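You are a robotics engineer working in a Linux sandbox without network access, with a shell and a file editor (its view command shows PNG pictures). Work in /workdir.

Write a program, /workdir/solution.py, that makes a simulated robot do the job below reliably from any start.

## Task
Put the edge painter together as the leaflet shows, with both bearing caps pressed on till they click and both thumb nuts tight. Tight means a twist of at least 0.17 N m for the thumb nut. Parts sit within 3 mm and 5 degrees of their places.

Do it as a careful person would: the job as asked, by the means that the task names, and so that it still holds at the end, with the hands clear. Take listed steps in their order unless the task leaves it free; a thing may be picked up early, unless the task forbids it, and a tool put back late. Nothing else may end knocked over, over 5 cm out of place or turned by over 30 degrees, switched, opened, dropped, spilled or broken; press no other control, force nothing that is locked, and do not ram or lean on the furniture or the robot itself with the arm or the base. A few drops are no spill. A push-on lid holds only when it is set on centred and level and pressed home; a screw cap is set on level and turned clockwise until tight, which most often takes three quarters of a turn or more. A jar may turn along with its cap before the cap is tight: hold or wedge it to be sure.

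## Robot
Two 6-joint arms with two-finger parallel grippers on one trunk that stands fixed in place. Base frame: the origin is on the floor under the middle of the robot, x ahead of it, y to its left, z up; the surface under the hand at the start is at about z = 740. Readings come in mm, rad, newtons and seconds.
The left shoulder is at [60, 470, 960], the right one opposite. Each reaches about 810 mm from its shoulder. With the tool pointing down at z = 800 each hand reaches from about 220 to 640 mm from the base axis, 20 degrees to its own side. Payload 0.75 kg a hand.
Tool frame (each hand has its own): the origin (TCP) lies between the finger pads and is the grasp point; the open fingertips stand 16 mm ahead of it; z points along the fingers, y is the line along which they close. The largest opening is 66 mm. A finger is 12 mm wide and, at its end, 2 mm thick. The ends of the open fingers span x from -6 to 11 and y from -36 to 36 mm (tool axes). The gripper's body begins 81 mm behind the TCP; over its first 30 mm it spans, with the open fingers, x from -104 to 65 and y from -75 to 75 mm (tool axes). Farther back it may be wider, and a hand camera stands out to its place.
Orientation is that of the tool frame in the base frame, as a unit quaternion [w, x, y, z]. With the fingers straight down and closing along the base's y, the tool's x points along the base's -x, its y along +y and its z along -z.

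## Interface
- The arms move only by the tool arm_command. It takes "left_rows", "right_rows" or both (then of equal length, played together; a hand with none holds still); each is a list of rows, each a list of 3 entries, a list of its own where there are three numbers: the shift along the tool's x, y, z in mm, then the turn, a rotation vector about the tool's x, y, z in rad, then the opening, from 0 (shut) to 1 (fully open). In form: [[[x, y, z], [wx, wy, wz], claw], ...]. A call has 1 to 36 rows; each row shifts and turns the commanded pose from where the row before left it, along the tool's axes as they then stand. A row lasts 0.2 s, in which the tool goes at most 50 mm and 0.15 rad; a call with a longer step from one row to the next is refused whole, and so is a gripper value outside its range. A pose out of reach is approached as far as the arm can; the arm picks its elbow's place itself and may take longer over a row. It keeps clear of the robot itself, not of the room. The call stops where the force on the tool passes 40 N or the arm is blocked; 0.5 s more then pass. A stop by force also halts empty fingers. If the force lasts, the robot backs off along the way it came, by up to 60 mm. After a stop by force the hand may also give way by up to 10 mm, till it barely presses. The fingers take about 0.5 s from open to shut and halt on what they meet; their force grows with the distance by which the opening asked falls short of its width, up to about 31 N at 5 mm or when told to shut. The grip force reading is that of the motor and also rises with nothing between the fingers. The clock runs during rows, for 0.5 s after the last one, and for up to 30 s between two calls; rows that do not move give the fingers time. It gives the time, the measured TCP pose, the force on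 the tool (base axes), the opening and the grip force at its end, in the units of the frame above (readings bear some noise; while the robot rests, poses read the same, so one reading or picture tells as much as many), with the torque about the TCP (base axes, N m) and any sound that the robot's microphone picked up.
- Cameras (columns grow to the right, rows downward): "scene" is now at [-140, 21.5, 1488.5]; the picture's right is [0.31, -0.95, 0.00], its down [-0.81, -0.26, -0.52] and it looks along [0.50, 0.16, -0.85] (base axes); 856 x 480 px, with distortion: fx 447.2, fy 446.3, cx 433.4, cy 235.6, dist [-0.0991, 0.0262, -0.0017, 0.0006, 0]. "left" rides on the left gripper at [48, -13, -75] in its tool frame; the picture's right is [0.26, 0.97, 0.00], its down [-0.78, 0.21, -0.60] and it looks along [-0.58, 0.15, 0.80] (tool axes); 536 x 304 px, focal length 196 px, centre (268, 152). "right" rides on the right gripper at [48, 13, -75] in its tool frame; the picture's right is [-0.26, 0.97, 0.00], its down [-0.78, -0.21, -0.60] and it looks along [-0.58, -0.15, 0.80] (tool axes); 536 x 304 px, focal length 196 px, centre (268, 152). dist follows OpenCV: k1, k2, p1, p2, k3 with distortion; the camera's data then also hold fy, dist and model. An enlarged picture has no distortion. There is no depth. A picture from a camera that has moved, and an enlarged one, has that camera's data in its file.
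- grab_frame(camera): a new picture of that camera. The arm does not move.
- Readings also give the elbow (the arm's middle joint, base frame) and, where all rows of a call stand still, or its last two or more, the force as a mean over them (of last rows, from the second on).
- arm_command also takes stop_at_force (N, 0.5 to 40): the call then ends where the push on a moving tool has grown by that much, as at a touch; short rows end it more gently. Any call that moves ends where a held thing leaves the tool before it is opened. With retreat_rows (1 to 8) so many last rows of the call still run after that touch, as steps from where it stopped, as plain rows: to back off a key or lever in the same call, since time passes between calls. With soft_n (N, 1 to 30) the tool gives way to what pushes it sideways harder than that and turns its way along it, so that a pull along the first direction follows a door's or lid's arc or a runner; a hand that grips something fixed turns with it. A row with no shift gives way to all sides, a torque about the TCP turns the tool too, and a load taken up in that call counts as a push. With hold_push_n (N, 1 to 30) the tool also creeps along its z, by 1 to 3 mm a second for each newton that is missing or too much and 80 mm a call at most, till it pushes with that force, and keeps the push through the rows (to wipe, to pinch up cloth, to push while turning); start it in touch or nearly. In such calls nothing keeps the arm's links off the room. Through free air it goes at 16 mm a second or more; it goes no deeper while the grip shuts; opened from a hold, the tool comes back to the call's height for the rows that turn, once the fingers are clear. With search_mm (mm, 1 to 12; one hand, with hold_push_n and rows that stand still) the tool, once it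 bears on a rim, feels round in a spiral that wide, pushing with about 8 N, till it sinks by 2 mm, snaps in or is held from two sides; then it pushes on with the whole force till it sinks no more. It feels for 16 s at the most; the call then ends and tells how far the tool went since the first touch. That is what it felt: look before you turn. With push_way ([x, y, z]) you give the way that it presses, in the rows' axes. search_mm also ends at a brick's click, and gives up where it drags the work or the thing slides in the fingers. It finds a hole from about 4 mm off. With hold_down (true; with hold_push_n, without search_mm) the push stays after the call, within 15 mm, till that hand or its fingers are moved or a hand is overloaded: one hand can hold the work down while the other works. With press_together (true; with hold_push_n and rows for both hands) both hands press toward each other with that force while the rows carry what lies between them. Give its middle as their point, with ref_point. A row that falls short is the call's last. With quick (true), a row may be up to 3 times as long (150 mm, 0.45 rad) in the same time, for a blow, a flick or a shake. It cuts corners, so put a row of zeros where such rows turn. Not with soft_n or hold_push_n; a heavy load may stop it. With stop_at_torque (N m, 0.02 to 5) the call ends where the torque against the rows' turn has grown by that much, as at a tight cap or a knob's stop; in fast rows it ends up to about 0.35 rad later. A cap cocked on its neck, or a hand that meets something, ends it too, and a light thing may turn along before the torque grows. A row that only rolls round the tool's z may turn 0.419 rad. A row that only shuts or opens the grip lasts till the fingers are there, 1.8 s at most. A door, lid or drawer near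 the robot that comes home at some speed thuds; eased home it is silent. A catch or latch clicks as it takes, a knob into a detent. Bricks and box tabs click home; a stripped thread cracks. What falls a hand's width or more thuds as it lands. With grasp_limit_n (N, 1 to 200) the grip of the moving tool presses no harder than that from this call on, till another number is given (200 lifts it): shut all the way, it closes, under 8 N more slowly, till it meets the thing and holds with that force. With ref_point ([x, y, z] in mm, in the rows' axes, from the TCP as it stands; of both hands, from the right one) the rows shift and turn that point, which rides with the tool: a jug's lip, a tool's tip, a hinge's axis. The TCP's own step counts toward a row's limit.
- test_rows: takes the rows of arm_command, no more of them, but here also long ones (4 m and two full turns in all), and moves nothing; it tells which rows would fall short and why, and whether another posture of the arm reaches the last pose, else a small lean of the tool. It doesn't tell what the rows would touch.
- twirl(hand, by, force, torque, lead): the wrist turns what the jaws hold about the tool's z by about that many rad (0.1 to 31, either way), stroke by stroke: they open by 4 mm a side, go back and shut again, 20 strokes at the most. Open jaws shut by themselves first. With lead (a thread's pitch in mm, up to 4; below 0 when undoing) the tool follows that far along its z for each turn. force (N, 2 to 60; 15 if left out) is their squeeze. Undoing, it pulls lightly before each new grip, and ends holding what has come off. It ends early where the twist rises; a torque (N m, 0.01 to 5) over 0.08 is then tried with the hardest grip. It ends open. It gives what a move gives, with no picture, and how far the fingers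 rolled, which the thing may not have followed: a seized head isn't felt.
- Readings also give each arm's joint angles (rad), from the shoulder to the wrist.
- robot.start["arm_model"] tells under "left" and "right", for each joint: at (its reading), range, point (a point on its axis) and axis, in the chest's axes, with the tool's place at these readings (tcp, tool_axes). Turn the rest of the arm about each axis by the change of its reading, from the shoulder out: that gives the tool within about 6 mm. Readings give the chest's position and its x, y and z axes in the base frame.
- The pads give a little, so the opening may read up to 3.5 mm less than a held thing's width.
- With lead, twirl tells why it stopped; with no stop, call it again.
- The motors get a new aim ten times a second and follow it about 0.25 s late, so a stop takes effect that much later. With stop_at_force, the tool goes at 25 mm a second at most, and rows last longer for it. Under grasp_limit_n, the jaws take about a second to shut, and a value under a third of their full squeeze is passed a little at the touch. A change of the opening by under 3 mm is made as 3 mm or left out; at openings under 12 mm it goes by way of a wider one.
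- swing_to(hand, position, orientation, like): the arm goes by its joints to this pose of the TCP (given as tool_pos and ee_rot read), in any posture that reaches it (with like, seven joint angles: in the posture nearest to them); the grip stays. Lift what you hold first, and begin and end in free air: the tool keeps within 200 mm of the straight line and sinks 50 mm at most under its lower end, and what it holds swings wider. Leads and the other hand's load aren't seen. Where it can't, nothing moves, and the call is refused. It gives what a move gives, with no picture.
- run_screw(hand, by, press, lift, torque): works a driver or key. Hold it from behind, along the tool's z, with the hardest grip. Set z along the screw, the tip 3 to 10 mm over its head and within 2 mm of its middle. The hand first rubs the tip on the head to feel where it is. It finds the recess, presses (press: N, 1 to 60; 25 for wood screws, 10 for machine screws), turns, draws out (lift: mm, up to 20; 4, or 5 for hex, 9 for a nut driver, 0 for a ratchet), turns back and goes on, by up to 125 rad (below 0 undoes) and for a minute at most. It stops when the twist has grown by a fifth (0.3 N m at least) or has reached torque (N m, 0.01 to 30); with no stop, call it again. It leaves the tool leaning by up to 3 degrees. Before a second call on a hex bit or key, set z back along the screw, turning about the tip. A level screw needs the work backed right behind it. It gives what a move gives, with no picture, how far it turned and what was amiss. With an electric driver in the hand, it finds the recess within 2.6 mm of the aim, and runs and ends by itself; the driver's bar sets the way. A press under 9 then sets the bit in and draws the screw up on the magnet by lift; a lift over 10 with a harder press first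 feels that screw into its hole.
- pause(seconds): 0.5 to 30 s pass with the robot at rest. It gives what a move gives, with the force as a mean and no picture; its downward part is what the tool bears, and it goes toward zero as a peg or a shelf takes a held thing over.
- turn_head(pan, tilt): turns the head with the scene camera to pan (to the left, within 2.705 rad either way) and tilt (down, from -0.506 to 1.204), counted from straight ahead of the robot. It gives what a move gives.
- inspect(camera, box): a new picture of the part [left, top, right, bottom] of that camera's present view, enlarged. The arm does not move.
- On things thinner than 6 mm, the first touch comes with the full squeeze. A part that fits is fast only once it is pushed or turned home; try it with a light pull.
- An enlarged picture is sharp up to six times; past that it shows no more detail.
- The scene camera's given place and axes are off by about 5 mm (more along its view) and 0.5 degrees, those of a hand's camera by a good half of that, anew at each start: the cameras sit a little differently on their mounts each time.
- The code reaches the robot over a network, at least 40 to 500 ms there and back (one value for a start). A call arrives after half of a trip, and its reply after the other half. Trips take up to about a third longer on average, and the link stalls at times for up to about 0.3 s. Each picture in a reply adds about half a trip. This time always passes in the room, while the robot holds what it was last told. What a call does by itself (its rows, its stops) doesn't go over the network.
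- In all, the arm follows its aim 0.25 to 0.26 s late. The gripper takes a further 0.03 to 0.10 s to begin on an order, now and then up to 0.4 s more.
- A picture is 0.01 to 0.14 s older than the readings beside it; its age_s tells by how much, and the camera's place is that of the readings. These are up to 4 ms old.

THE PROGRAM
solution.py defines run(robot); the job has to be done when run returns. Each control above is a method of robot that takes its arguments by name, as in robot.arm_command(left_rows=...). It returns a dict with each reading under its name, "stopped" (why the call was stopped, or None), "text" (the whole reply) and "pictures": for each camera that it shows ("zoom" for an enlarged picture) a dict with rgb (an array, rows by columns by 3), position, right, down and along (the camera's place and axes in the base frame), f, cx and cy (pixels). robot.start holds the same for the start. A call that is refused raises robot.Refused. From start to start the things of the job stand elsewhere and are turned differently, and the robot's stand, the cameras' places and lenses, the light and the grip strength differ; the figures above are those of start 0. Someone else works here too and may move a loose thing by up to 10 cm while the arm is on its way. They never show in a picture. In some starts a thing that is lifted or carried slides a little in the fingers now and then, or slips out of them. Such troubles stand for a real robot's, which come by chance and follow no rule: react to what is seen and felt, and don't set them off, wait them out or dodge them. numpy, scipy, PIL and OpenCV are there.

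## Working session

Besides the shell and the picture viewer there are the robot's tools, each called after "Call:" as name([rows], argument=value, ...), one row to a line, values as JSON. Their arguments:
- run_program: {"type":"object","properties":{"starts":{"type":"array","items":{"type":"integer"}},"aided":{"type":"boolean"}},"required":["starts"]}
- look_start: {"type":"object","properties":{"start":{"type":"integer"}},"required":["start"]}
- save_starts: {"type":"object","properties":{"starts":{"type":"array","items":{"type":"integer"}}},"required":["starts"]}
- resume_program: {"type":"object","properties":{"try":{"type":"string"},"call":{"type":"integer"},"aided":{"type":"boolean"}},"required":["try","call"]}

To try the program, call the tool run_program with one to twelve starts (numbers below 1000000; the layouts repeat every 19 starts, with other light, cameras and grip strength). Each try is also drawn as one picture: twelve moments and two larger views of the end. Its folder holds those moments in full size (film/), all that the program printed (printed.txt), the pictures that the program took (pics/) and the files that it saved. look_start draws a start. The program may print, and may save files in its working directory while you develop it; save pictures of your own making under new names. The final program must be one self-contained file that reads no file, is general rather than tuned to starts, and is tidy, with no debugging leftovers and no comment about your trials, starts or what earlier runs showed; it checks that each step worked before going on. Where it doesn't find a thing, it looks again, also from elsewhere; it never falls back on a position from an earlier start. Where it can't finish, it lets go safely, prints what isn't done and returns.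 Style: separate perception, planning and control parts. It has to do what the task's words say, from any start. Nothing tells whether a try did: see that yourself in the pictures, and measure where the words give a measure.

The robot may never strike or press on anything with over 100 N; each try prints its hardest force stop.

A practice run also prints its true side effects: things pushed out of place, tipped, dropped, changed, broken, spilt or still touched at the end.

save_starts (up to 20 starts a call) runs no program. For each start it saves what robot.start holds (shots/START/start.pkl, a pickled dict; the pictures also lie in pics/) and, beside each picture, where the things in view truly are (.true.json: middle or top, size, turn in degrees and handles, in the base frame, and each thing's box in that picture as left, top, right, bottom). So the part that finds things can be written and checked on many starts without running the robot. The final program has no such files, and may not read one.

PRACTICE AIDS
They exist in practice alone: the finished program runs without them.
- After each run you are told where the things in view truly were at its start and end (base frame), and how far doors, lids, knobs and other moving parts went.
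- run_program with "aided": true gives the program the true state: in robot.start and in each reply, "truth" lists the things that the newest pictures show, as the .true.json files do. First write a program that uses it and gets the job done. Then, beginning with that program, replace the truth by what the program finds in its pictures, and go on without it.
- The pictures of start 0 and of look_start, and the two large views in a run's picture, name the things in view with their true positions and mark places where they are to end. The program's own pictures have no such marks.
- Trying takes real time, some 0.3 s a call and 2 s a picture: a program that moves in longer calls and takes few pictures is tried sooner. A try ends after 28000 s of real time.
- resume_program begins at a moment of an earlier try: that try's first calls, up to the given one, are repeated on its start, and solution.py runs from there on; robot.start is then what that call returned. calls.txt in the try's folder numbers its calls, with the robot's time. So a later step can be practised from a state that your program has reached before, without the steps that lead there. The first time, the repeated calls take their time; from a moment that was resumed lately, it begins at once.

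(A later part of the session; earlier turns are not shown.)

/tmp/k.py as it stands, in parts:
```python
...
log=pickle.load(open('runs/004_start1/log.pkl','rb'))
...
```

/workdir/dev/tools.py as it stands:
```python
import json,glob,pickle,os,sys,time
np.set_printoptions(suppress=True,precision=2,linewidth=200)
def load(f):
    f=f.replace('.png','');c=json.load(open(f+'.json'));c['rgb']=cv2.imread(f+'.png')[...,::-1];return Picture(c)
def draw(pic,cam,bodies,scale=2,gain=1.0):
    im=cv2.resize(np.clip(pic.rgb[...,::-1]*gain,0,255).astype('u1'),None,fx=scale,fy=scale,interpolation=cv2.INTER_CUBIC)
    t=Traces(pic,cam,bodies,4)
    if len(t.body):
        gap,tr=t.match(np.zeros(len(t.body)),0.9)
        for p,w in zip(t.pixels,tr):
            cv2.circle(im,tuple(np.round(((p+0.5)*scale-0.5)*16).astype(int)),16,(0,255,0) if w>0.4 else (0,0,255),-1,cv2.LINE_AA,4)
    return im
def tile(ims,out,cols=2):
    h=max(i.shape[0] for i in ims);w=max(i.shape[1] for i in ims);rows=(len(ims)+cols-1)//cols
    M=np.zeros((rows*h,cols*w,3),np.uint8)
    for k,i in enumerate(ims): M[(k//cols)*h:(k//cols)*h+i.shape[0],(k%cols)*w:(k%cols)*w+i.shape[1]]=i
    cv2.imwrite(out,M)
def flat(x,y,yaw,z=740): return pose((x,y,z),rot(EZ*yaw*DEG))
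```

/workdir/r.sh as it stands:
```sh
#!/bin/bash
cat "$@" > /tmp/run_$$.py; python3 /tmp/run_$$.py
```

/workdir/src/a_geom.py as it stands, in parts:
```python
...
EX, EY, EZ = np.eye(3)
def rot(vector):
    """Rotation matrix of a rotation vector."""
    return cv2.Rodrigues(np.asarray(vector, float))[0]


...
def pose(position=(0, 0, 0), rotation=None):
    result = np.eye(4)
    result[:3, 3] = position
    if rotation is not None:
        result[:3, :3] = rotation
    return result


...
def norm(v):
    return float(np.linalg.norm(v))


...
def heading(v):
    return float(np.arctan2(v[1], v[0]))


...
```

```bash
cd /workdir; cat dev/t11.py; echo ------; cat dev/e6.py; echo -----; cat dev/t10.py | head -80; ls start0 start0/pics shots/1 shots/1/pics; cat shots/1/pics/000_scene.true.json | head -c 3500
```

```text
import glob
def torques(h,q):
    m=MI[h];B=Rz(m*q[0]);F=B@Ry(q[1]+q[2]);W=F@Rz(m*q[3]);R=W@Ry(q[4])
    e=SH[h]+L1*(B@Ry(q[1]+A1))[:,2];w=e+L2*F[:,2];g=w+100*R[:,2]
    ms=[(0.8,(SH[h]+e)/2),(0.8,(e+w)/2),(0.9,g)]
    out=[0]
    for ax,o,k in ((B[:,1],SH[h],0),(B[:,1],e,1),(m*F[:,2],w,2),(W[:,1],w,2)):
        out.append(sum(np.cross(c-o,[0,0,-9.8e-3*mm])@ax for mm,c in ms[k:]))
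    return np.array(out+[0])
D=[]
for f in sorted(glob.glob('runs/*/log.pkl')):
    cmd={};prev={}
    for n,name,k,r in pickle.load(open(f,'rb')):
        moved=[]
        if name=='swing_to': cmd[k['hand']]=(np.array(k['position']),q2R(k['orientation']));moved=[k['hand']]
        if name=='arm_command':
            for h in ('left','right'):
                if h+'_rows' in k and h in cmd:
                    p,R=cmd[h]
                    for s,w,c in k[h+'_rows']: p=p+R@s;R=R@rv(w)
                    cmd[h]=(p,R);moved.append(h)
        for h in moved:
            q=np.array(r[h+'_joint angles'])[[0,1,3,4,5,6]];qc=ik(h,*cmd[h])
            if qc is not None and h in prev and np.abs(q-qc).max()<0.1: D.append(np.r_[q-qc,q-prev[h],torques(h,q),h=='left',int(f[5:8]),np.hypot(*(cmd[h][0]-SH[h])[:2])])
            prev[h]=q
D=np.array(D);print(D.shape)
for j in range(6):
    for sg in (1,-1):
        m=sg*D[:,6+j]>0.02;t=D[m,12+j];e=D[m,j]*1000
        print('joint',j,sg,m.sum(),'mean %.1f sd %.1f'%(e.mean(),e.std()),end=' ')
        if j in (1,2):
            o=np.argsort(t);print(' '.join('%.1f:%d'%(a,b) for a,b in zip(t[o],e[o])) if len(o)<45 else ' '.join('%.1f:%d'%(a,b) for a,b in zip(t[o][::2],e[o][::2])),end='')
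        elif j in (3,4): print(np.polyfit(t,e,1),end='')
        print()
------
def run(robot):
    rb=Log(robot)
    try: main(rb)
    finally: rb.save()
def main(rb):
    A={'left':Arm(rb,'left'),'right':Arm(rb,'right')};L=A['left'];Rr=A['right']
    out={'start':rb.start}
    L.swing([330,470,1050],down());Rr.swing([330,-470,1050],down())
    rb.turn_head(pan=0.04,tilt=0.92)
    r=rb.grab_frame(camera='scene');out['full']=r['pictures']['scene'];out['truth']=r['truth'];out['tiles']=[]
    for v in (160,280):
        for u in (190,430):
            out['tiles'].append(rb.inspect(camera='scene',box=[u-8,v-5,u+248,v+138])['pictures']['zoom'])
    pickle.dump(out,open('survey.pkl','wb'))
-----
print(PAR['finger'])
for i in range(0,19,3):
    s=pickle.load(open(f'shots/{i}/start.pkl','rb'))
    for h in ('left','right'):
        p,R=fk(h,np.array(s[h+'_joint angles'])[[0,1,3,4,5,6]]);print(i,h,offset(reading_pose(s,h),pose(p,R))*[1,1,1,57,57,57],s['chest position'],s[h+'_finger_gap'],s['pictures'][h]['f'],s['pictures'][h].get('dist'),(inv(reading_pose(s,h))@Picture(s['pictures'][h]).camera)[:3,3])
print(s.keys());print(s['arm_model']['left'])
f=PAR['finger']
for a in 'ax bx b2 fx hx kx'.split(): f[a]-=2.4
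f.update(cx=1.5,cz=2,dx=-17.5,dz=-49.4,ez=-49.4)
def fingers(gap): return [B('finger',shift(y=gap/2)),B('finger',shift(y=-gap/2)@np.diag([1,-1,1,1.]))]
SHP['finger']=MK['finger'](f)
P='runs/006_start1/pics/';s1=pickle.load(open('shots/1/start.pkl','rb'))
X=inv(reading_pose(s1,'left'))@Picture(s1['pictures']['left']).camera
cam=Body(None,nudged(X,np.r_[-1.5,-3.3,-6.4,0.003,0,0.003]))
tile([draw(load(P+a),cam,fingers(g),1.5,2) for a,g in (('005_left',66),('006_zoom',66),('008_left',40.1),('009_zoom',40.1),('011_left',20.1),('015_left',0))],'v/a.png',2)
shots/1:
pics
start.pkl

shots/1/pics:
000_left.json
000_left.png
000_left.true.json
000_right.json
000_right.png
000_right.true.json
000_scene.json
000_scene.png
000_scene.true.json

start0:
pics

start0/pics:
000_left.json
000_left.png
000_right.json
000_right.png
000_scene.json
000_scene.png
{"time_s": 0.0, "things": [{"name": "edge painter frame", "centre": [400.0, 95.0, 772.0], "size": [160.0, 84.0, 65.0], "yaw": 173.0, "tilt": 0, "foot_top_z": [740.0, 805.0], "box": [356, 179, 404, 252]}, {"name": "paint trough", "centre": [498.0, 245.0, 751.0], "size": [56.0, 36.0, 22.0], "yaw": 34.0, "tilt": 0, "foot_top_z": [740.0, 762.0], "box": [305, 173, 330, 199]}, {"name": "paint roller", "centre": [402.0, 231.0, 764.0], "size": [32.0, 56.0, 32.0], "yaw": -66.0, "tilt": 9, "foot_top_z": [746.0, 782.0], "box": [309, 205, 326, 226]}, {"name": "paint wiper", "centre": [227.0, 136.0, 751.0], "size": [17.0, 29.0, 22.0], "yaw": -139.0, "tilt": 0, "foot_top_z": [740.0, 762.0], "box": [348, 280, 367, 295]}, {"name": "guide deck", "centre": [427.0, -96.0, 748.0], "size": [152.0, 81.0, 17.0], "yaw": 54.0, "tilt": 0, "foot_top_z": [740.0, 757.0], "box": [429, 188, 503, 229]}, {"name": "bearing cap", "centre": [495.0, 179.0, 745.0], "size":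 [30.0, 10.0, 12.0], "yaw": -14.0, "tilt": 90, "foot_top_z": [740.0, 750.0], "box": [341, 182, 350, 194]}, {"name": "bearing cap", "centre": [413.0, 336.0, 745.0], "size": [30.0, 10.0, 12.0], "yaw": -74.0, "tilt": 90, "foot_top_z": [740.0, 750.0], "box": [267, 214, 281, 224]}, {"name": "thumb nut", "centre": [296.0, 241.0, 747.0], "size": [22.0, 22.0, 14.0], "yaw": -138.0, "tilt": 0, "foot_top_z": [740.0, 754.0], "box": [303, 256, 316, 268]}, {"name": "thumb nut", "centre": [246.0, -114.0, 747.0], "size": [22.0, 22.0, 14.0], "yaw": 77.0, "tilt": 0, "foot_top_z": [740.0, 754.0], "box": [476, 271, 488, 284]}, {"name": "roller cradle", "centre": [402.0, 231.0, 754.0], "size": [50.0, 60.0, 28.0], "yaw": -66.0, "tilt": 0, "foot_top_z": [740.0, 768.0], "box": [305, 204, 335, 236]}, {"name": "oval turn lock", "centre": [395.0, 445.0, 749.0], "size": [44.0, 30.0, 19.0], "yaw": -90.0, "tilt": 0, "foot_top_z": [740.0, 759.0], "box": [215, 220, 236, 234]}, {"name": "name card frame", "centre": [480.0, 450.0, 744.0], "size": [64.0, 38.0, 8.0], "yaw": -90.0, "tilt": 0, "foot_top_z": [740.0, 748.0], "box": [216, 190, 246, 205]}, {"name": "case lid", "centre": [390.0, -300.0, 767.0], "size": [253.0, 133.0, 55.0], "yaw": 0.0, "tilt": 0, "foot_top_z": [740.0, 795.0], "box": [520, 167, 605, 269]}, {"name": "knurled handle nut", "centre": [320.0, 460.0, 748.0], "size": [19.0, 19.0, 16.0], "yaw": -90.0, "tilt": 0, "foot_top_z": [740.0, 756.0], "box": [204, 250, 216, 260]}, {"name": "edge painter leaflet", "centre": [666.0, 52.0, 873.0], "size": [420.0, 193.0, 265.0], "yaw": -89.0, "tilt": 0, "foot_top_z": [740.0, 1005.0], "box": [293, 25, 491, 168]}, {"name": "knurled handle nut", "centre": [265.0, 460.0, 748.0], "size": [19.0, 19.0, 16.0], "yaw": -90.0, "tilt": 0, "foot_top_z": [740.0, 756.0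], "box": [197, 272, 210, 283]}]}
```

View /workdir/start0/pics/000_scene.png

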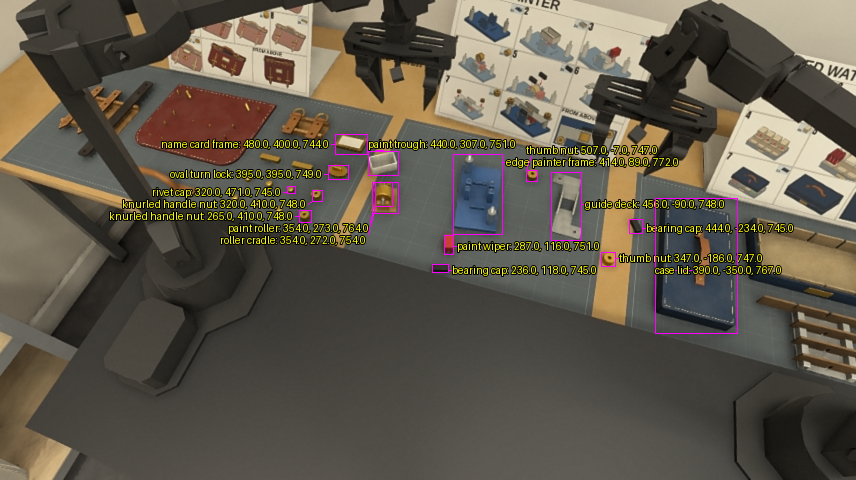

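```bash
cd /workdir; cat > src/b_kin.py <<'EOF'


class Linkage:
    """Kinematics of one arm. Its joints: base yaw, shoulder, elbow, forearm roll, wrist pitch, tool roll."""
    UPPER, CRANK, FORE, HAND = np.hypot(300, 60), np.arctan2(60, 300), 300.0, 200.0
    LOW = np.array([-2.9, -1.7, 0.4, -1.9, -1.7, -2.95])
    HIGH = np.array([2.9, 1.17, 2.9, 1.9, 2.1, 2.95])

    def __init__(self, hand):
        self.side = 1.0 if hand == "left" else -1.0
        self.shoulder = np.array([60.0, 470.0 * self.side, 960.0])

    def _frames(self, q):
        """A point on each joint's axis, the axes, and the pose of the tool."""
        base = rot(-self.side * q[0] * EZ)
        fore = base @ rot((q[1] + q[2]) * EY)
        rolled = fore @ rot(-self.side * q[3] * EZ)
        tool = rolled @ rot(q[4] * EY) @ rot(-self.side * q[5] * EZ)
        elbow = self.shoulder + self.UPPER * (base @ rot((q[1] + self.CRANK) * EY))[:, 2]
        wrist = elbow + self.FORE * fore[:, 2]
        points = np.array([self.shoulder, self.shoulder, elbow, wrist, wrist, wrist])
        axes = np.array([-self.side * EZ, base[:, 1], base[:, 1], -self.side * fore[:, 2], rolled[:, 1], -self.side * tool[:, 2]])
        return points, axes, pose(wrist + self.HAND * tool[:, 2], tool)

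    def tool(self, q):
        return self._frames(q)[2]

    def jacobian(self, q):
        points, axes, tool = self._frames(q)
        return np.hstack([np.cross(axes, tool[:3, 3] - points), axes]).T

    def loads(self, q):
        """Roughly the torque (N m) that gravity puts on each joint."""
        points, axes, tool = self._frames(q)
        weights = ((7.8, (points[1] + points[2]) / 2, 2), (7.8, (points[2] + points[3]) / 2, 3), (8.8, (points[3] + tool[:3, 3]) / 2, 5))
        torques = np.zeros(6)
        for weight, middle, carriers in weights:
            torques[:carriers] -= 1e-3 * weight * np.cross(axes, middle - points)[:carriers, 2]
        return torques

    def joints(self, tool):
        """The joint angles for a pose of the tool, with the elbow up; None if the arm is too short."""
        wrist = tool[:3, 3] - self.HAND * tool[:3, 2] - self.shoulder
        span = norm(wrist)
        if not 50 < span < self.UPPER + self.FORE - 0.5:
            return None
        yaw, slope = heading(wrist), np.arctan2(norm(wrist[:2]), wrist[2])
        upper = slope - np.arccos((self.UPPER ** 2 + span ** 2 - self.FORE ** 2) / (2 * self.UPPER * span))
        fore = slope + np.arccos((self.FORE ** 2 + span ** 2 - self.UPPER ** 2) / (2 * self.FORE * span))
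        m = (rot(yaw * EZ) @ rot(fore * EY)).T @ tool[:3, :3]
        return np.array([-self.side * yaw, upper - self.CRANK, fore - upper + self.CRANK, -self.side * np.arctan2(m[1, 2], m[0, 2]),
                         np.arccos(np.clip(m[2, 2], -1, 1)), -self.side * np.arctan2(m[2, 1], -m[2, 0])])

    def allows(self, q):
        return q is not None and bool(np.all(q > self.LOW) and np.all(q < self.HIGH))
EOF
cat > dev/t13.py <<'EOF'
def q2R(q): return Rotation.from_quat([q[1],q[2],q[3],q[0]]).as_matrix()
D=[]
for f in sorted(glob.glob('runs/*/log.pkl')):
    cmd={}
    for n,name,k,r in pickle.load(open(f,'rb')):
        moved=[]
        if name=='swing_to': cmd[k['hand']]=pose(k['position'],q2R(k['orientation']));moved=[k['hand']]
        if name=='arm_command':
            for h in ('left','right'):
                if h+'_rows' in k and h in cmd:
                    for s,w,c in k[h+'_rows']: cmd[h]=cmd[h]@pose(s,rot(w))
                    moved.append(h)
        for h in moved:
            L=Linkage(h);q=np.array(r[h+'_joint angles'])[[0,1,3,4,5,6]];qc=L.joints(cmd[h])
            if qc is not None and np.abs(q-qc).max()<0.1:
                J=L.jacobian(q);tau=J.T@np.r_[np.array(r[h+'_contact_force'])*1e-3,r[h+'_wrist_torque']]
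                D.append(np.r_[q-qc,tau,L.loads(q),h=='left',int(f[5:8])])
D=np.array(D);print(D.shape)
for run in np.unique(D[:,-1]):
  for h in (1,0):
    m=(D[:,-1]==run)&(D[:,-2]==h)
    if m.sum()<12: continue
    print('run',run,h,m.sum())
    for j in range(6):
        A=np.c_[D[m,6+j],D[m,12+j],np.ones(m.sum())];x,*_=np.linalg.lstsq(A,D[m,j]*1000,rcond=None)
        print(j,'lag = a*tau_read+b*load+c',x,'res',np.std(A@x-D[m,j]*1000).round(2),'tau range',D[m,6+j].min().round(2),D[m,6+j].max().round(2),'load',D[m,12+j].mean().round(2))
EOF
./r.sh src/a_geom.py src/b_kin.py src/c_shape.py src/e_fit.py dev/tools.py dev/t13.py; ls runs
```

```text
(445, 20)
run 5.0 1 58
0 lag = a*tau_read+b*load+c [ 1.24  0.   -0.34] res 2.67 tau range -0.45 0.6 load 0.0
1 lag = a*tau_read+b*load+c [17.89 -0.66 25.27] res 14.48 tau range -1.13 1.04 load 6.87
2 lag = a*tau_read+b*load+c [  7.48   9.64 -26.81] res 5.32 tau range -1.61 1.76 load 3.3
3 lag = a*tau_read+b*load+c [-0.06 18.59 -0.18] res 1.95 tau range -0.15 0.32 load 0.02
4 lag = a*tau_read+b*load+c [ -5.81 174.31   3.32] res 8.72 tau range -0.95 1.01 load -0.03
5 lag = a*tau_read+b*load+c [51.9   0.   -2.23] res 4.39 tau range -0.05 0.05 load 0.0
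run 5.0 0 17
0 lag = a*tau_read+b*load+c [-0.48  0.   -0.75] res 3.0 tau range -0.36 0.48 load 0.0
1 lag = a*tau_read+b*load+c [22.54  1.7  10.93] res 15.52 tau range -0.76 0.85 load 7.87
2 lag = a*tau_read+b*load+c [  5.52  13.54 -44.41] res 6.35 tau range -1.55 1.23 load 3.56
3 lag = a*tau_read+b*load+c [-5.94  4.05  0.93] res 2.04 tau range -0.14 0.18 load 0.08
4 lag = a*tau_read+b*load+c [-1.76 28.53  0.76] res 4.18 tau range -1.1 0.91 load -0.04
5 lag = a*tau_read+b*load+c [-8.91  0.    3.  ] res 5.21 tau range -0.04 0.05 load 0.0
run 6.0 1 58
0 lag = a*tau_read+b*load+c [ 0.84  0.   -0.02] res 2.26 tau range -0.49 0.58 load 0.0
1 lag = a*tau_read+b*load+c [14.83 -1.91 31.73] res 13.28 tau range -0.92 1.06 load 6.79
2 lag = a*tau_read+b*load+c [7.77 0.93 0.22] res 4.43 tau range -1.45 1.49 load 3.47
3 lag = a*tau_read+b*load+c [-0.91  5.7  -0.15] res 3.3 tau range -0.26 0.22 load 0.02
4 lag = a*tau_read+b*load+c [-4.31  0.78  0.31] res 5.39 tau range -0.85 1.09 load -0.05
5 lag = a*tau_read+b*load+c [26.86  0.   -0.68] res 4.87 tau range -0.04 0.08 load 0.0
run 7.0 1 115
0 lag = a*tau_read+b*load+c [ 3.25  0.   -0.73] res 2.56 tau range -0.51 0.6 load 0.0
1 lag = a*tau_read+b*load+c [ 0.88 -1.22 33.96] res 15.19 tau range -1.23 1.2 load 7.7
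2 lag = a*tau_read+b*load+c [  5.78   9.8  -29.98] res 5.6 tau range -1.77 1.64 load 3.49
3 lag = a*tau_read+b*load+c [ 8.11 19.06  0.06] res 3.68 tau range -0.19 0.24 load 0.01
4 lag = a*tau_read+b*load+c [-2.08 13.54  0.37] res 5.7 tau range -1.48 1.4 load -0.03
5 lag = a*tau_read+b*load+c [20.6   0.   -1.83] res 4.17 tau range -0.05 0.06 load 0.0
run 7.0 0 77
0 lag = a*tau_read+b*load+c [2.07 0.   0.44] res 3.32 tau range -0.56 0.94 load 0.0
1 lag = a*tau_read+b*load+c [-2.02 -1.98 42.41] res 13.89 tau range -0.73 1.2 load 8.48
2 lag = a*tau_read+b*load+c [   5.99 -115.07  421.03] res 7.44 tau range -1.44 1.6 load 3.63
3 lag = a*tau_read+b*load+c [ 3.15 34.15 -0.05] res 3.3 tau range -0.19 0.39 load 0.0
4 lag = a*tau_read+b*load+c [-2.02  5.07  1.43] res 5.63 tau range -0.97 1.01 load -0.03
5 lag = a*tau_read+b*load+c [36.74  0.   -0.41] res 3.57 tau range -0.03 0.06 load 0.0
run 8.0 1 73
0 lag = a*tau_read+b*load+c [ 0.4   0.   -1.91] res 1.94 tau range -0.74 0.54 load 0.0
1 lag = a*tau_read+b*load+c [   3.28   95.4  -750.25] res 2.44 tau range -1.07 0.88 load 8.02
2 lag = a*tau_read+b*load+c [  1.62 -97.43 350.56] res 2.42 tau range -0.99 1.62 load 3.56
3 lag = a*tau_read+b*load+c [  1.12 109.52  -0.05] res 1.84 tau range -0.27 0.2 load -0.01
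4 lag = a*tau_read+b*load+c [  5.75 142.15   2.3 ] res 3.02 tau range -0.53 0.95 load -0.02
5 lag = a*tau_read+b*load+c [5.84 0.   0.27] res 2.25 tau range -0.05 0.04 load 0.0
002_start1
003_start1
004_start1
005_start1
006_start1
007_start1
008_start1
009_start19
009_start20
009_start21
009_start22
009_start23
009_start24
009_start25
009_start26
009_start27
009_start28
010_start29
010_start30
010_start31
010_start32
010_start33
010_start34
010_start35
010_start36
010_start37
```

```bash
cd /workdir; python3 - <<'EOF'
import pickle,json,glob,numpy as np
L=pickle.load(open('runs/008_start1/log.pkl','rb'))
seen=set()
for n,name,k,r in L:
    if name in seen: continue
    seen.add(name);print(name,list(r.keys()),{c:list(p.keys()) for c,p in r.get('pictures',{}).items()});print('   ',r['text'][:400].replace('\n',' | '))
for i in range(19):
    T=json.load(open(f'shots/{i}/pics/000_scene.true.json'))['things']
    o=[]
    for t in T:
        if t['name'] in('edge painter frame','paint trough','paint roller','paint wiper','guide deck','bearing cap','thumb nut'):
            x,y,z=t['centre'];r=np.hypot(x-60,470-abs(y));az=np.degrees(np.arctan2(y-470*np.sign(y+.1),x-60))
            if r>575: o.append('%s r%d rel%d'%(t['name'].split()[-1],r,(t['yaw']-az+90)%180-90))
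    print(i,o)
EOF
```

```text
swing_to ['stopped', 'text', 'clock', 'left_tool_pos', 'left_ee_rot', 'left_contact_force', 'left_wrist_torque', 'left_finger_gap', 'left_finger_force', 'left_joint angles', 'left_elbow', 'right_tool_pos', 'right_ee_rot', 'right_contact_force', 'right_wrist_torque', 'right_finger_gap', 'right_finger_force', 'right_joint angles', 'right_elbow', 'chest position', 'chest axes', 'head pan, tilt', 'pictures'] {}
    clock: 1.9 | left_tool_pos: [409.3, 298.3, 1069.3] | left_ee_rot: [-0.005, 0.001, 1.0, 0.003] | left_contact_force: [-0.7, 0.4, -0.9] | left_wrist_torque: [0.03, 0.0, 0.05] | left_finger_gap: 66.0 | left_finger_force: 0.1 | left_joint angles: [0.457, 0.11, 0.0, 1.403, -0.002, 1.642, 0.456] | left_elbow: [143.0, 429.0, 1252.0] | right_tool_pos: [351.6, -378.5, 1042.4] | right_ee_rot: [-0.014, -0.001, 1.0, -0.005] | righ
arm_command ['stopped', 'text', 'clock', 'left_tool_pos', 'left_ee_rot', 'left_contact_force', 'left_mean force', 'left_wrist_torque', 'left_finger_gap', 'left_finger_force', 'left_joint angles', 'left_elbow', 'right_tool_pos', 'right_ee_rot', 'right_contact_force', 'right_mean force', 'right_wrist_torque', 'right_finger_gap', 'right_finger_force', 'right_joint angles', 'right_elbow', "left joints allow a turn about the tool's z of", 'chest position', 'chest axes', 'head pan, tilt', 'pictures'] {}
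    clock: 4.4 | left_tool_pos: [449.8, 161.1, 876.6] | left_ee_rot: [-0.004, 0.34, 0.94, 0.002] | left_contact_force: [1.0, -1.0, 1.5] | left_mean force: [0.87, -0.77, 1.41] | left_wrist_torque: [0.09, 0.06, 0.02] | left_finger_gap: 66.0 | left_finger_force: 0.2 | left_joint angles: [0.67, 0.59, 0.0, 1.321, 0.0, 1.241, -0.024] | left_elbow: [229.1, 335.9, 1175.9] | right_tool_pos: [351.1, -378.9, 1041.9] | right_ee_rot: [
0 ['nut r643 rel-60']
1 []
2 ['trough r720 rel-64', 'cap r686 rel41', 'cap r603 rel24']
3 ['nut r575 rel8']
4 ['trough r589 rel0', 'nut r589 rel80']
5 ['frame r583 rel61', 'cap r630 rel-28']
6 ['frame r587 rel-38', 'cap r671 rel-54']
7 ['cap r630 rel33']
8 ['trough r640 rel71']
9 ['frame r650 rel-46', 'trough r676 rel-52', 'roller r584 rel-29', 'wiper r685 rel-16']
10 ['frame r647 rel61']
11 ['frame r580 rel-48', 'wiper r668 rel37']
12 ['cap r628 rel-56', 'nut r609 rel-87']
13 ['frame r616 rel48', 'deck r621 rel-52']
14 ['frame r615 rel-43', 'trough r590 rel-53', 'wiper r647 rel21']
15 ['frame r615 rel-29', 'trough r629 rel-71', 'cap r701 rel-73']
16 ['deck r602 rel54', 'nut r602 rel-6']
17 ['frame r607 rel-35', 'deck r620 rel-31']
18 ['frame r615 rel-43', 'trough r649 rel-36']
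```

```bash
cd /workdir; cat dev/e5.py; cut -c1-60,150-260 runs/008_start1/printed.txt | head -30
```

```text
def run(robot):
    rb=Log(robot)
    try: main(rb)
    finally: rb.save()
def main(rb):
    L=Arm(rb,'left');h='left';Arm(rb,'right').swing([350,-380,1050],down())
    L.swing([450,160,900],down(-40));L.move([450,160,880],extra=2)
    q0=ik(h,L.p,L.R);f=lambda v:' '.join('%5.1f'%x for x in v*1000)
    def note(r,d): print('%5.1f'%r['clock'],f(d),'|',f(np.array(r[h+'_joint angles'])[[0,1,3,4,5,6]]-q0),'|',f(ik(h,np.array(r[h+'_tool_pos']),q2R(r[h+'_ee_rot']))-q0))
    def go(d,n=1,sw=False):
        p,R=fk(h,q0+d)
        if sw: r=L.swing(p,R)
        else:
            r=L.move(p,R,step=max(np.linalg.norm(p-L.p)/n*1.001,1e-6))
        note(r,d)
    E=np.eye(6)*1e-3
    print('zero')
    for k in range(5): go(0*E[0])
    print('tiny')
    for k in range(8): go(0.1*(k%2)*E[0])
    print('q0')
    for k in range(12): go(2*k*E[0])
    print('q4')
    for k in range(12): go(22*E[0]+3*k*E[4])
    print('q4 back 3 rows')
    for k in range(12): go(22*E[0]+3*(11-k)*E[4],3)
    print('q3 swing')
    for k in range(12): go(22*E[0]+3*k*E[3],sw=True)
    print('q0 back and forth')
    for k in range(10): go((22-20*(k%2))*E[0]+33*E[3])
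zero
  5.2   0.0   0.0   0.0   0.0   0.0   0.0 |  -1.6   9.7  -2.
  6.0   0.0   0.0   0.0   0.0   0.0   0.0 |  -1.6   9.7  -2.
  6.8   0.0   0.0   0.0   0.0   0.0   0.0 |  -1.6   9.7  -0.
  7.6   0.0   0.0   0.0   0.0   0.0   0.0 |  -1.6   9.7  -0.
  8.4   0.0   0.0   0.0   0.0   0.0   0.0 |  -1.6   9.7  -0.
tiny
  9.2   0.0   0.0   0.0   0.0   0.0   0.0 |  -1.6   9.7  -0.
 10.0   0.1   0.0   0.0   0.0   0.0   0.0 |  -1.6  11.7  -0.
 10.8   0.0   0.0   0.0   0.0   0.0   0.0 |  -1.6  11.7   1.
 11.6   0.1   0.0   0.0   0.0   0.0   0.0 |  -1.6  11.7   1.
 12.3   0.0   0.0   0.0   0.0   0.0   0.0 |  -1.6  11.7   1.
 13.1   0.1   0.0   0.0   0.0   0.0   0.0 |  -1.6  11.7   1.
 13.9   0.0   0.0   0.0   0.0   0.0   0.0 |  -1.6  11.7   2.
 14.7   0.1   0.0   0.0   0.0   0.0   0.0 |  -1.6  11.7   2.
q0
 15.5   0.0   0.0   0.0   0.0   0.0   0.0 |  -1.6  11.7   2.
 16.3   2.0   0.0   0.0   0.0   0.0   0.0 |  -1.6  11.7   2.
 17.1   4.0   0.0   0.0   0.0   0.0   0.0 |  -1.6  11.7   2.
 17.9   6.0   0.0   0.0   0.0   0.0   0.0 |   3.4  12.7   2.
 18.7   8.0   0.0   0.0   0.0   0.0   0.0 |   5.4  12.7   2.
 19.5  10.0   0.0   0.0   0.0   0.0   0.0 |   7.4  12.7   2.
 20.2  12.0   0.0   0.0   0.0   0.0   0.0 |  10.4  12.7   2.
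 21.0  14.0   0.0   0.0   0.0   0.0   0.0 |  12.4  12.7   2.
 21.8  16.0   0.0   0.0   0.0   0.0   0.0 |  12.4  12.7   2.
 22.6  18.0   0.0   0.0   0.0   0.0   0.0 |  14.4  12.7   2.
 23.4  20.0   0.0   0.0   0.0   0.0   0.0 |  16.4  12.7   2.
 24.2  22.0   0.0   0.0   0.0   0.0   0.0 |  16.4  12.7   1.
q4
 25.0  22.0   0.0   0.0   0.0   0.0   0.0 |  17.4  12.7   1.
```

```bash
cd /workdir; sed -n 30,80p runs/008_start1/printed.txt
```

```text
 25.0  22.0   0.0   0.0   0.0   0.0   0.0 |  17.4  12.7   1.7   0.0   3.0  -1.5 |  16.5  11.9   3.2   0.2   3.9  -0.4
 25.8  22.0   0.0   0.0   0.0   3.0   0.0 |  17.4  12.7   1.7   0.0   3.0  -1.5 |  16.8  12.0   3.4   0.2   3.6  -0.1
 26.6  22.0   0.0   0.0   0.0   6.0   0.0 |  17.4  14.7   1.7   0.0   3.0  -1.5 |  16.9  11.8   4.0   0.2   3.1   0.0
 27.3  22.0   0.0   0.0   0.0   9.0   0.0 |  17.4  14.7   8.7   0.0   3.0  -1.5 |  18.4  11.6  10.2  -0.4   1.6  -0.8
 28.1  22.0   0.0   0.0   0.0  12.0   0.0 |  17.4  14.7   8.7   0.0   8.0  -1.5 |  17.9  12.4   9.6  -0.4   7.8  -1.4
 28.9  22.0   0.0   0.0   0.0  15.0   0.0 |  17.4  14.7   8.7   0.0   8.0  -1.5 |  18.1  12.6   9.2  -0.4   7.9  -1.2
 29.8  22.0   0.0   0.0   0.0  18.0   0.0 |  17.4  14.7   8.7   0.0  13.0  -1.5 |  18.8  12.1  10.6  -1.0  11.5  -0.3
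 30.5  22.0   0.0   0.0   0.0  21.0   0.0 |  19.4  14.7   6.7   0.0  13.0  -1.5 |  19.1  11.9  10.5  -1.0  11.7   0.0
 31.3  22.0   0.0   0.0   0.0  24.0   0.0 |  19.4  14.7   6.7   0.0  20.0  -1.5 |  17.9  12.4   9.5   1.7  19.8  -2.0
 32.1  22.0   0.0   0.0   0.0  27.0   0.0 |  19.4  14.7   6.7   0.0  20.0  -1.5 |  18.1  12.2   9.9   1.7  19.6  -1.9
 32.9  22.0   0.0   0.0   0.0  30.0   0.0 |  19.4  14.7   6.7   0.0  27.0  -1.5 |  19.2  13.4   7.6  -0.1  27.7  -0.2
 33.7  22.0   0.0   0.0   0.0  33.0   0.0 |  19.4  14.7   6.7   0.0  27.0  -1.5 |  19.2  13.4   7.6  -0.1  27.7  -0.2
q4 back 3 rows
 34.5  22.0   0.0   0.0   0.0  33.0   0.0 |  19.4  14.7   6.7   0.0  27.0  -1.5 |  19.2  13.6   7.7  -0.1  27.4  -0.2
 35.7  22.0   0.0   0.0   0.0  30.0   0.0 |  19.4  14.7   6.7   0.0  27.0  -1.5 |  19.5  13.5   7.8  -0.1  27.4   0.1
 36.8  22.0   0.0   0.0   0.0  27.0   0.0 |  19.4  14.7   6.7   0.0  27.0  -1.5 |  19.6  13.7   7.4  -0.1  27.6   0.2
 38.0  22.0   0.0   0.0   0.0  24.0   0.0 |  19.4  14.7   6.7   2.0  27.0  -1.5 |  20.2  14.0   6.6  -0.1  28.1   0.8
 39.2  22.0   0.0   0.0   0.0  21.0   0.0 |  19.4  14.7   4.7   2.0  27.0  -1.5 |  19.6  12.2   8.9   1.2  25.0  -0.2
 40.4  22.0   0.0   0.0   0.0  18.0   0.0 |  21.4  16.7   4.7   0.0  19.0   2.5 |  20.6  14.5   5.6   0.5  17.8   3.6
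 41.6  22.0   0.0   0.0   0.0  15.0   0.0 |  21.4  16.7   4.7   0.0  19.0   2.5 |  20.6  14.7   5.8   0.5  17.5   3.6
 42.8  22.0   0.0   0.0   0.0  12.0   0.0 |  21.4  16.7   4.7   0.0  19.0   2.5 |  20.6  15.0   4.8   0.5  18.1   3.6
 44.0  22.0   0.0   0.0   0.0   9.0   0.0 |  21.4  16.7   4.7   0.0   8.0   2.5 |  20.3  13.5   8.0   1.0   5.7   3.1
 45.2  22.0   0.0   0.0   0.0   6.0   0.0 |  21.4  16.7   4.7   0.0   8.0   3.5 |  21.2  13.8   7.8  -0.9   6.2   4.6
 46.4  22.0   0.0   0.0   0.0   3.0   0.0 |  21.4  16.7   4.7   0.0   8.0   3.5 |  21.5  14.2   7.1  -0.9   6.6   4.9
 47.5  22.0   0.0   0.0   0.0   0.0   0.0 |  21.4  16.7   6.7   0.0  -2.0   3.5 |  21.1  15.5   6.4   0.3  -2.9   4.2
q3 swing
 48.4  22.0   0.0   0.0   0.0   0.0   0.0 |  21.4  16.7   6.7   0.0  -4.0   3.5 |  21.2  15.0   8.0   0.3  -4.0   4.3
 49.1  22.0   0.0   0.0   3.0   0.0   0.0 |  21.4  16.7   6.7   0.0  -4.0   5.5 |  21.9  15.5   7.2  -1.7  -3.0   5.7
 49.9  22.0   0.0   0.0   6.0   0.0   0.0 |  21.4  16.7   6.7   5.0  -1.0  -4.5 |  21.3  15.1   7.5   6.3   0.7  -4.6
 50.7  22.0   0.0   0.0   9.0   0.0   0.0 |  21.4  16.7   6.7   5.0   1.0  -4.5 |  21.5  15.2   7.0   6.3   1.2  -4.5
 51.5  22.0   0.0   0.0  12.0   0.0   0.0 |  21.4  16.7   4.7   7.0  -1.0   0.5 |  21.6  14.9   7.9   7.7  -2.0   2.2
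 52.3  22.0   0.0   0.0  15.0   0.0   0.0 |  21.4  16.7   4.7  14.0   3.0   0.5 |  21.9  15.6   4.9  13.8   4.6   2.3
 53.1  22.0   0.0   0.0  18.0   0.0   0.0 |  21.4  16.7   4.7  14.0   3.0   0.5 |  21.6  14.6   6.7  15.1   1.3   1.6
 53.9  22.0   0.0   0.0  21.0   0.0   0.0 |  21.4  16.7   2.7  16.0   3.0   0.5 |  21.0  14.5   7.3  17.1   0.2   2.1
 54.6  22.0   0.0   0.0  24.0   0.0   0.0 |  21.4  16.7   2.7  16.0   3.0   0.5 |  21.0  14.5   7.3  17.1   0.2   2.1
 55.4  22.0   0.0   0.0  27.0   0.0   0.0 |  21.4  16.7   2.7  23.0   5.0   0.5 |  22.0  14.8   5.7  22.5   3.9   2.1
 56.2  22.0   0.0   0.0  30.0   0.0   0.0 |  21.4  16.7   2.7  23.0   3.0   0.5 |  21.3  15.9   4.1  24.4   3.7   0.8
 57.0  22.0   0.0   0.0  33.0   0.0   0.0 |  21.4  16.7   2.7  28.0   5.0   0.5 |  21.7  14.7   6.8  29.2   2.9   1.4
q0 back and forth
 57.8  22.0   0.0   0.0  33.0   0.0   0.0 |  21.4  18.7   2.7  28.0   1.0   0.5 |  22.1  15.4   5.8  28.5   1.2   2.0
 58.8   2.0   0.0   0.0  33.0   0.0   0.0 |   3.4  18.7   4.7  30.0  -2.0  -1.5 |   3.9  17.0   3.6  29.6  -0.4  -0.1
 59.5  22.0   0.0   0.0  33.0   0.0   0.0 |  16.4  18.7   8.7  31.0  -6.0  -1.5 |  15.8  15.4  10.4  31.1  -8.3  -1.6
 60.5   2.0   0.0   0.0  33.0   0.0   0.0 |   5.4  18.7   9.7  31.0  -8.0  -1.5 |   5.4  16.0  12.3  31.7  -8.7  -1.5
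 61.3  22.0   0.0   0.0  33.0   0.0   0.0 |  19.4  18.7   9.7  31.0  -1.0   2.5 |  18.2  14.9  13.2  31.9  -2.5   3.1
 62.1   2.0   0.0   0.0  33.0   0.0   0.0 |   3.4  18.7   9.7  31.0  -1.0  -1.5 |   2.8  14.9  12.4  33.7  -2.2  -0.2
 62.9  22.0   0.0   0.0  33.0   0.0   0.0 |  17.4  18.7   8.7  33.0  -1.0  -3.5 |  16.3  16.0  10.2  33.8  -1.2  -3.8
 63.7   2.0   0.0   0.0  33.0   0.0   0.0 |   3.4  18.7   8.7  33.0  -1.0  -3.5 |   3.9  16.0   9.2  33.7   0.1  -1.6
 64.5  22.0   0.0   0.0  33.0   0.0   0.0 |  17.4  18.7   6.7  35.0  -1.0  -3.5 |  17.2  14.7  11.0  35.2  -3.3  -1.6
 65.2   2.0   0.0   0.0  33.0   0.0   0.0 |   7.4  18.7   1.7  33.0   5.0   0.5 |   6.3  15.6   4.1  33.0   3.6   1.2
```

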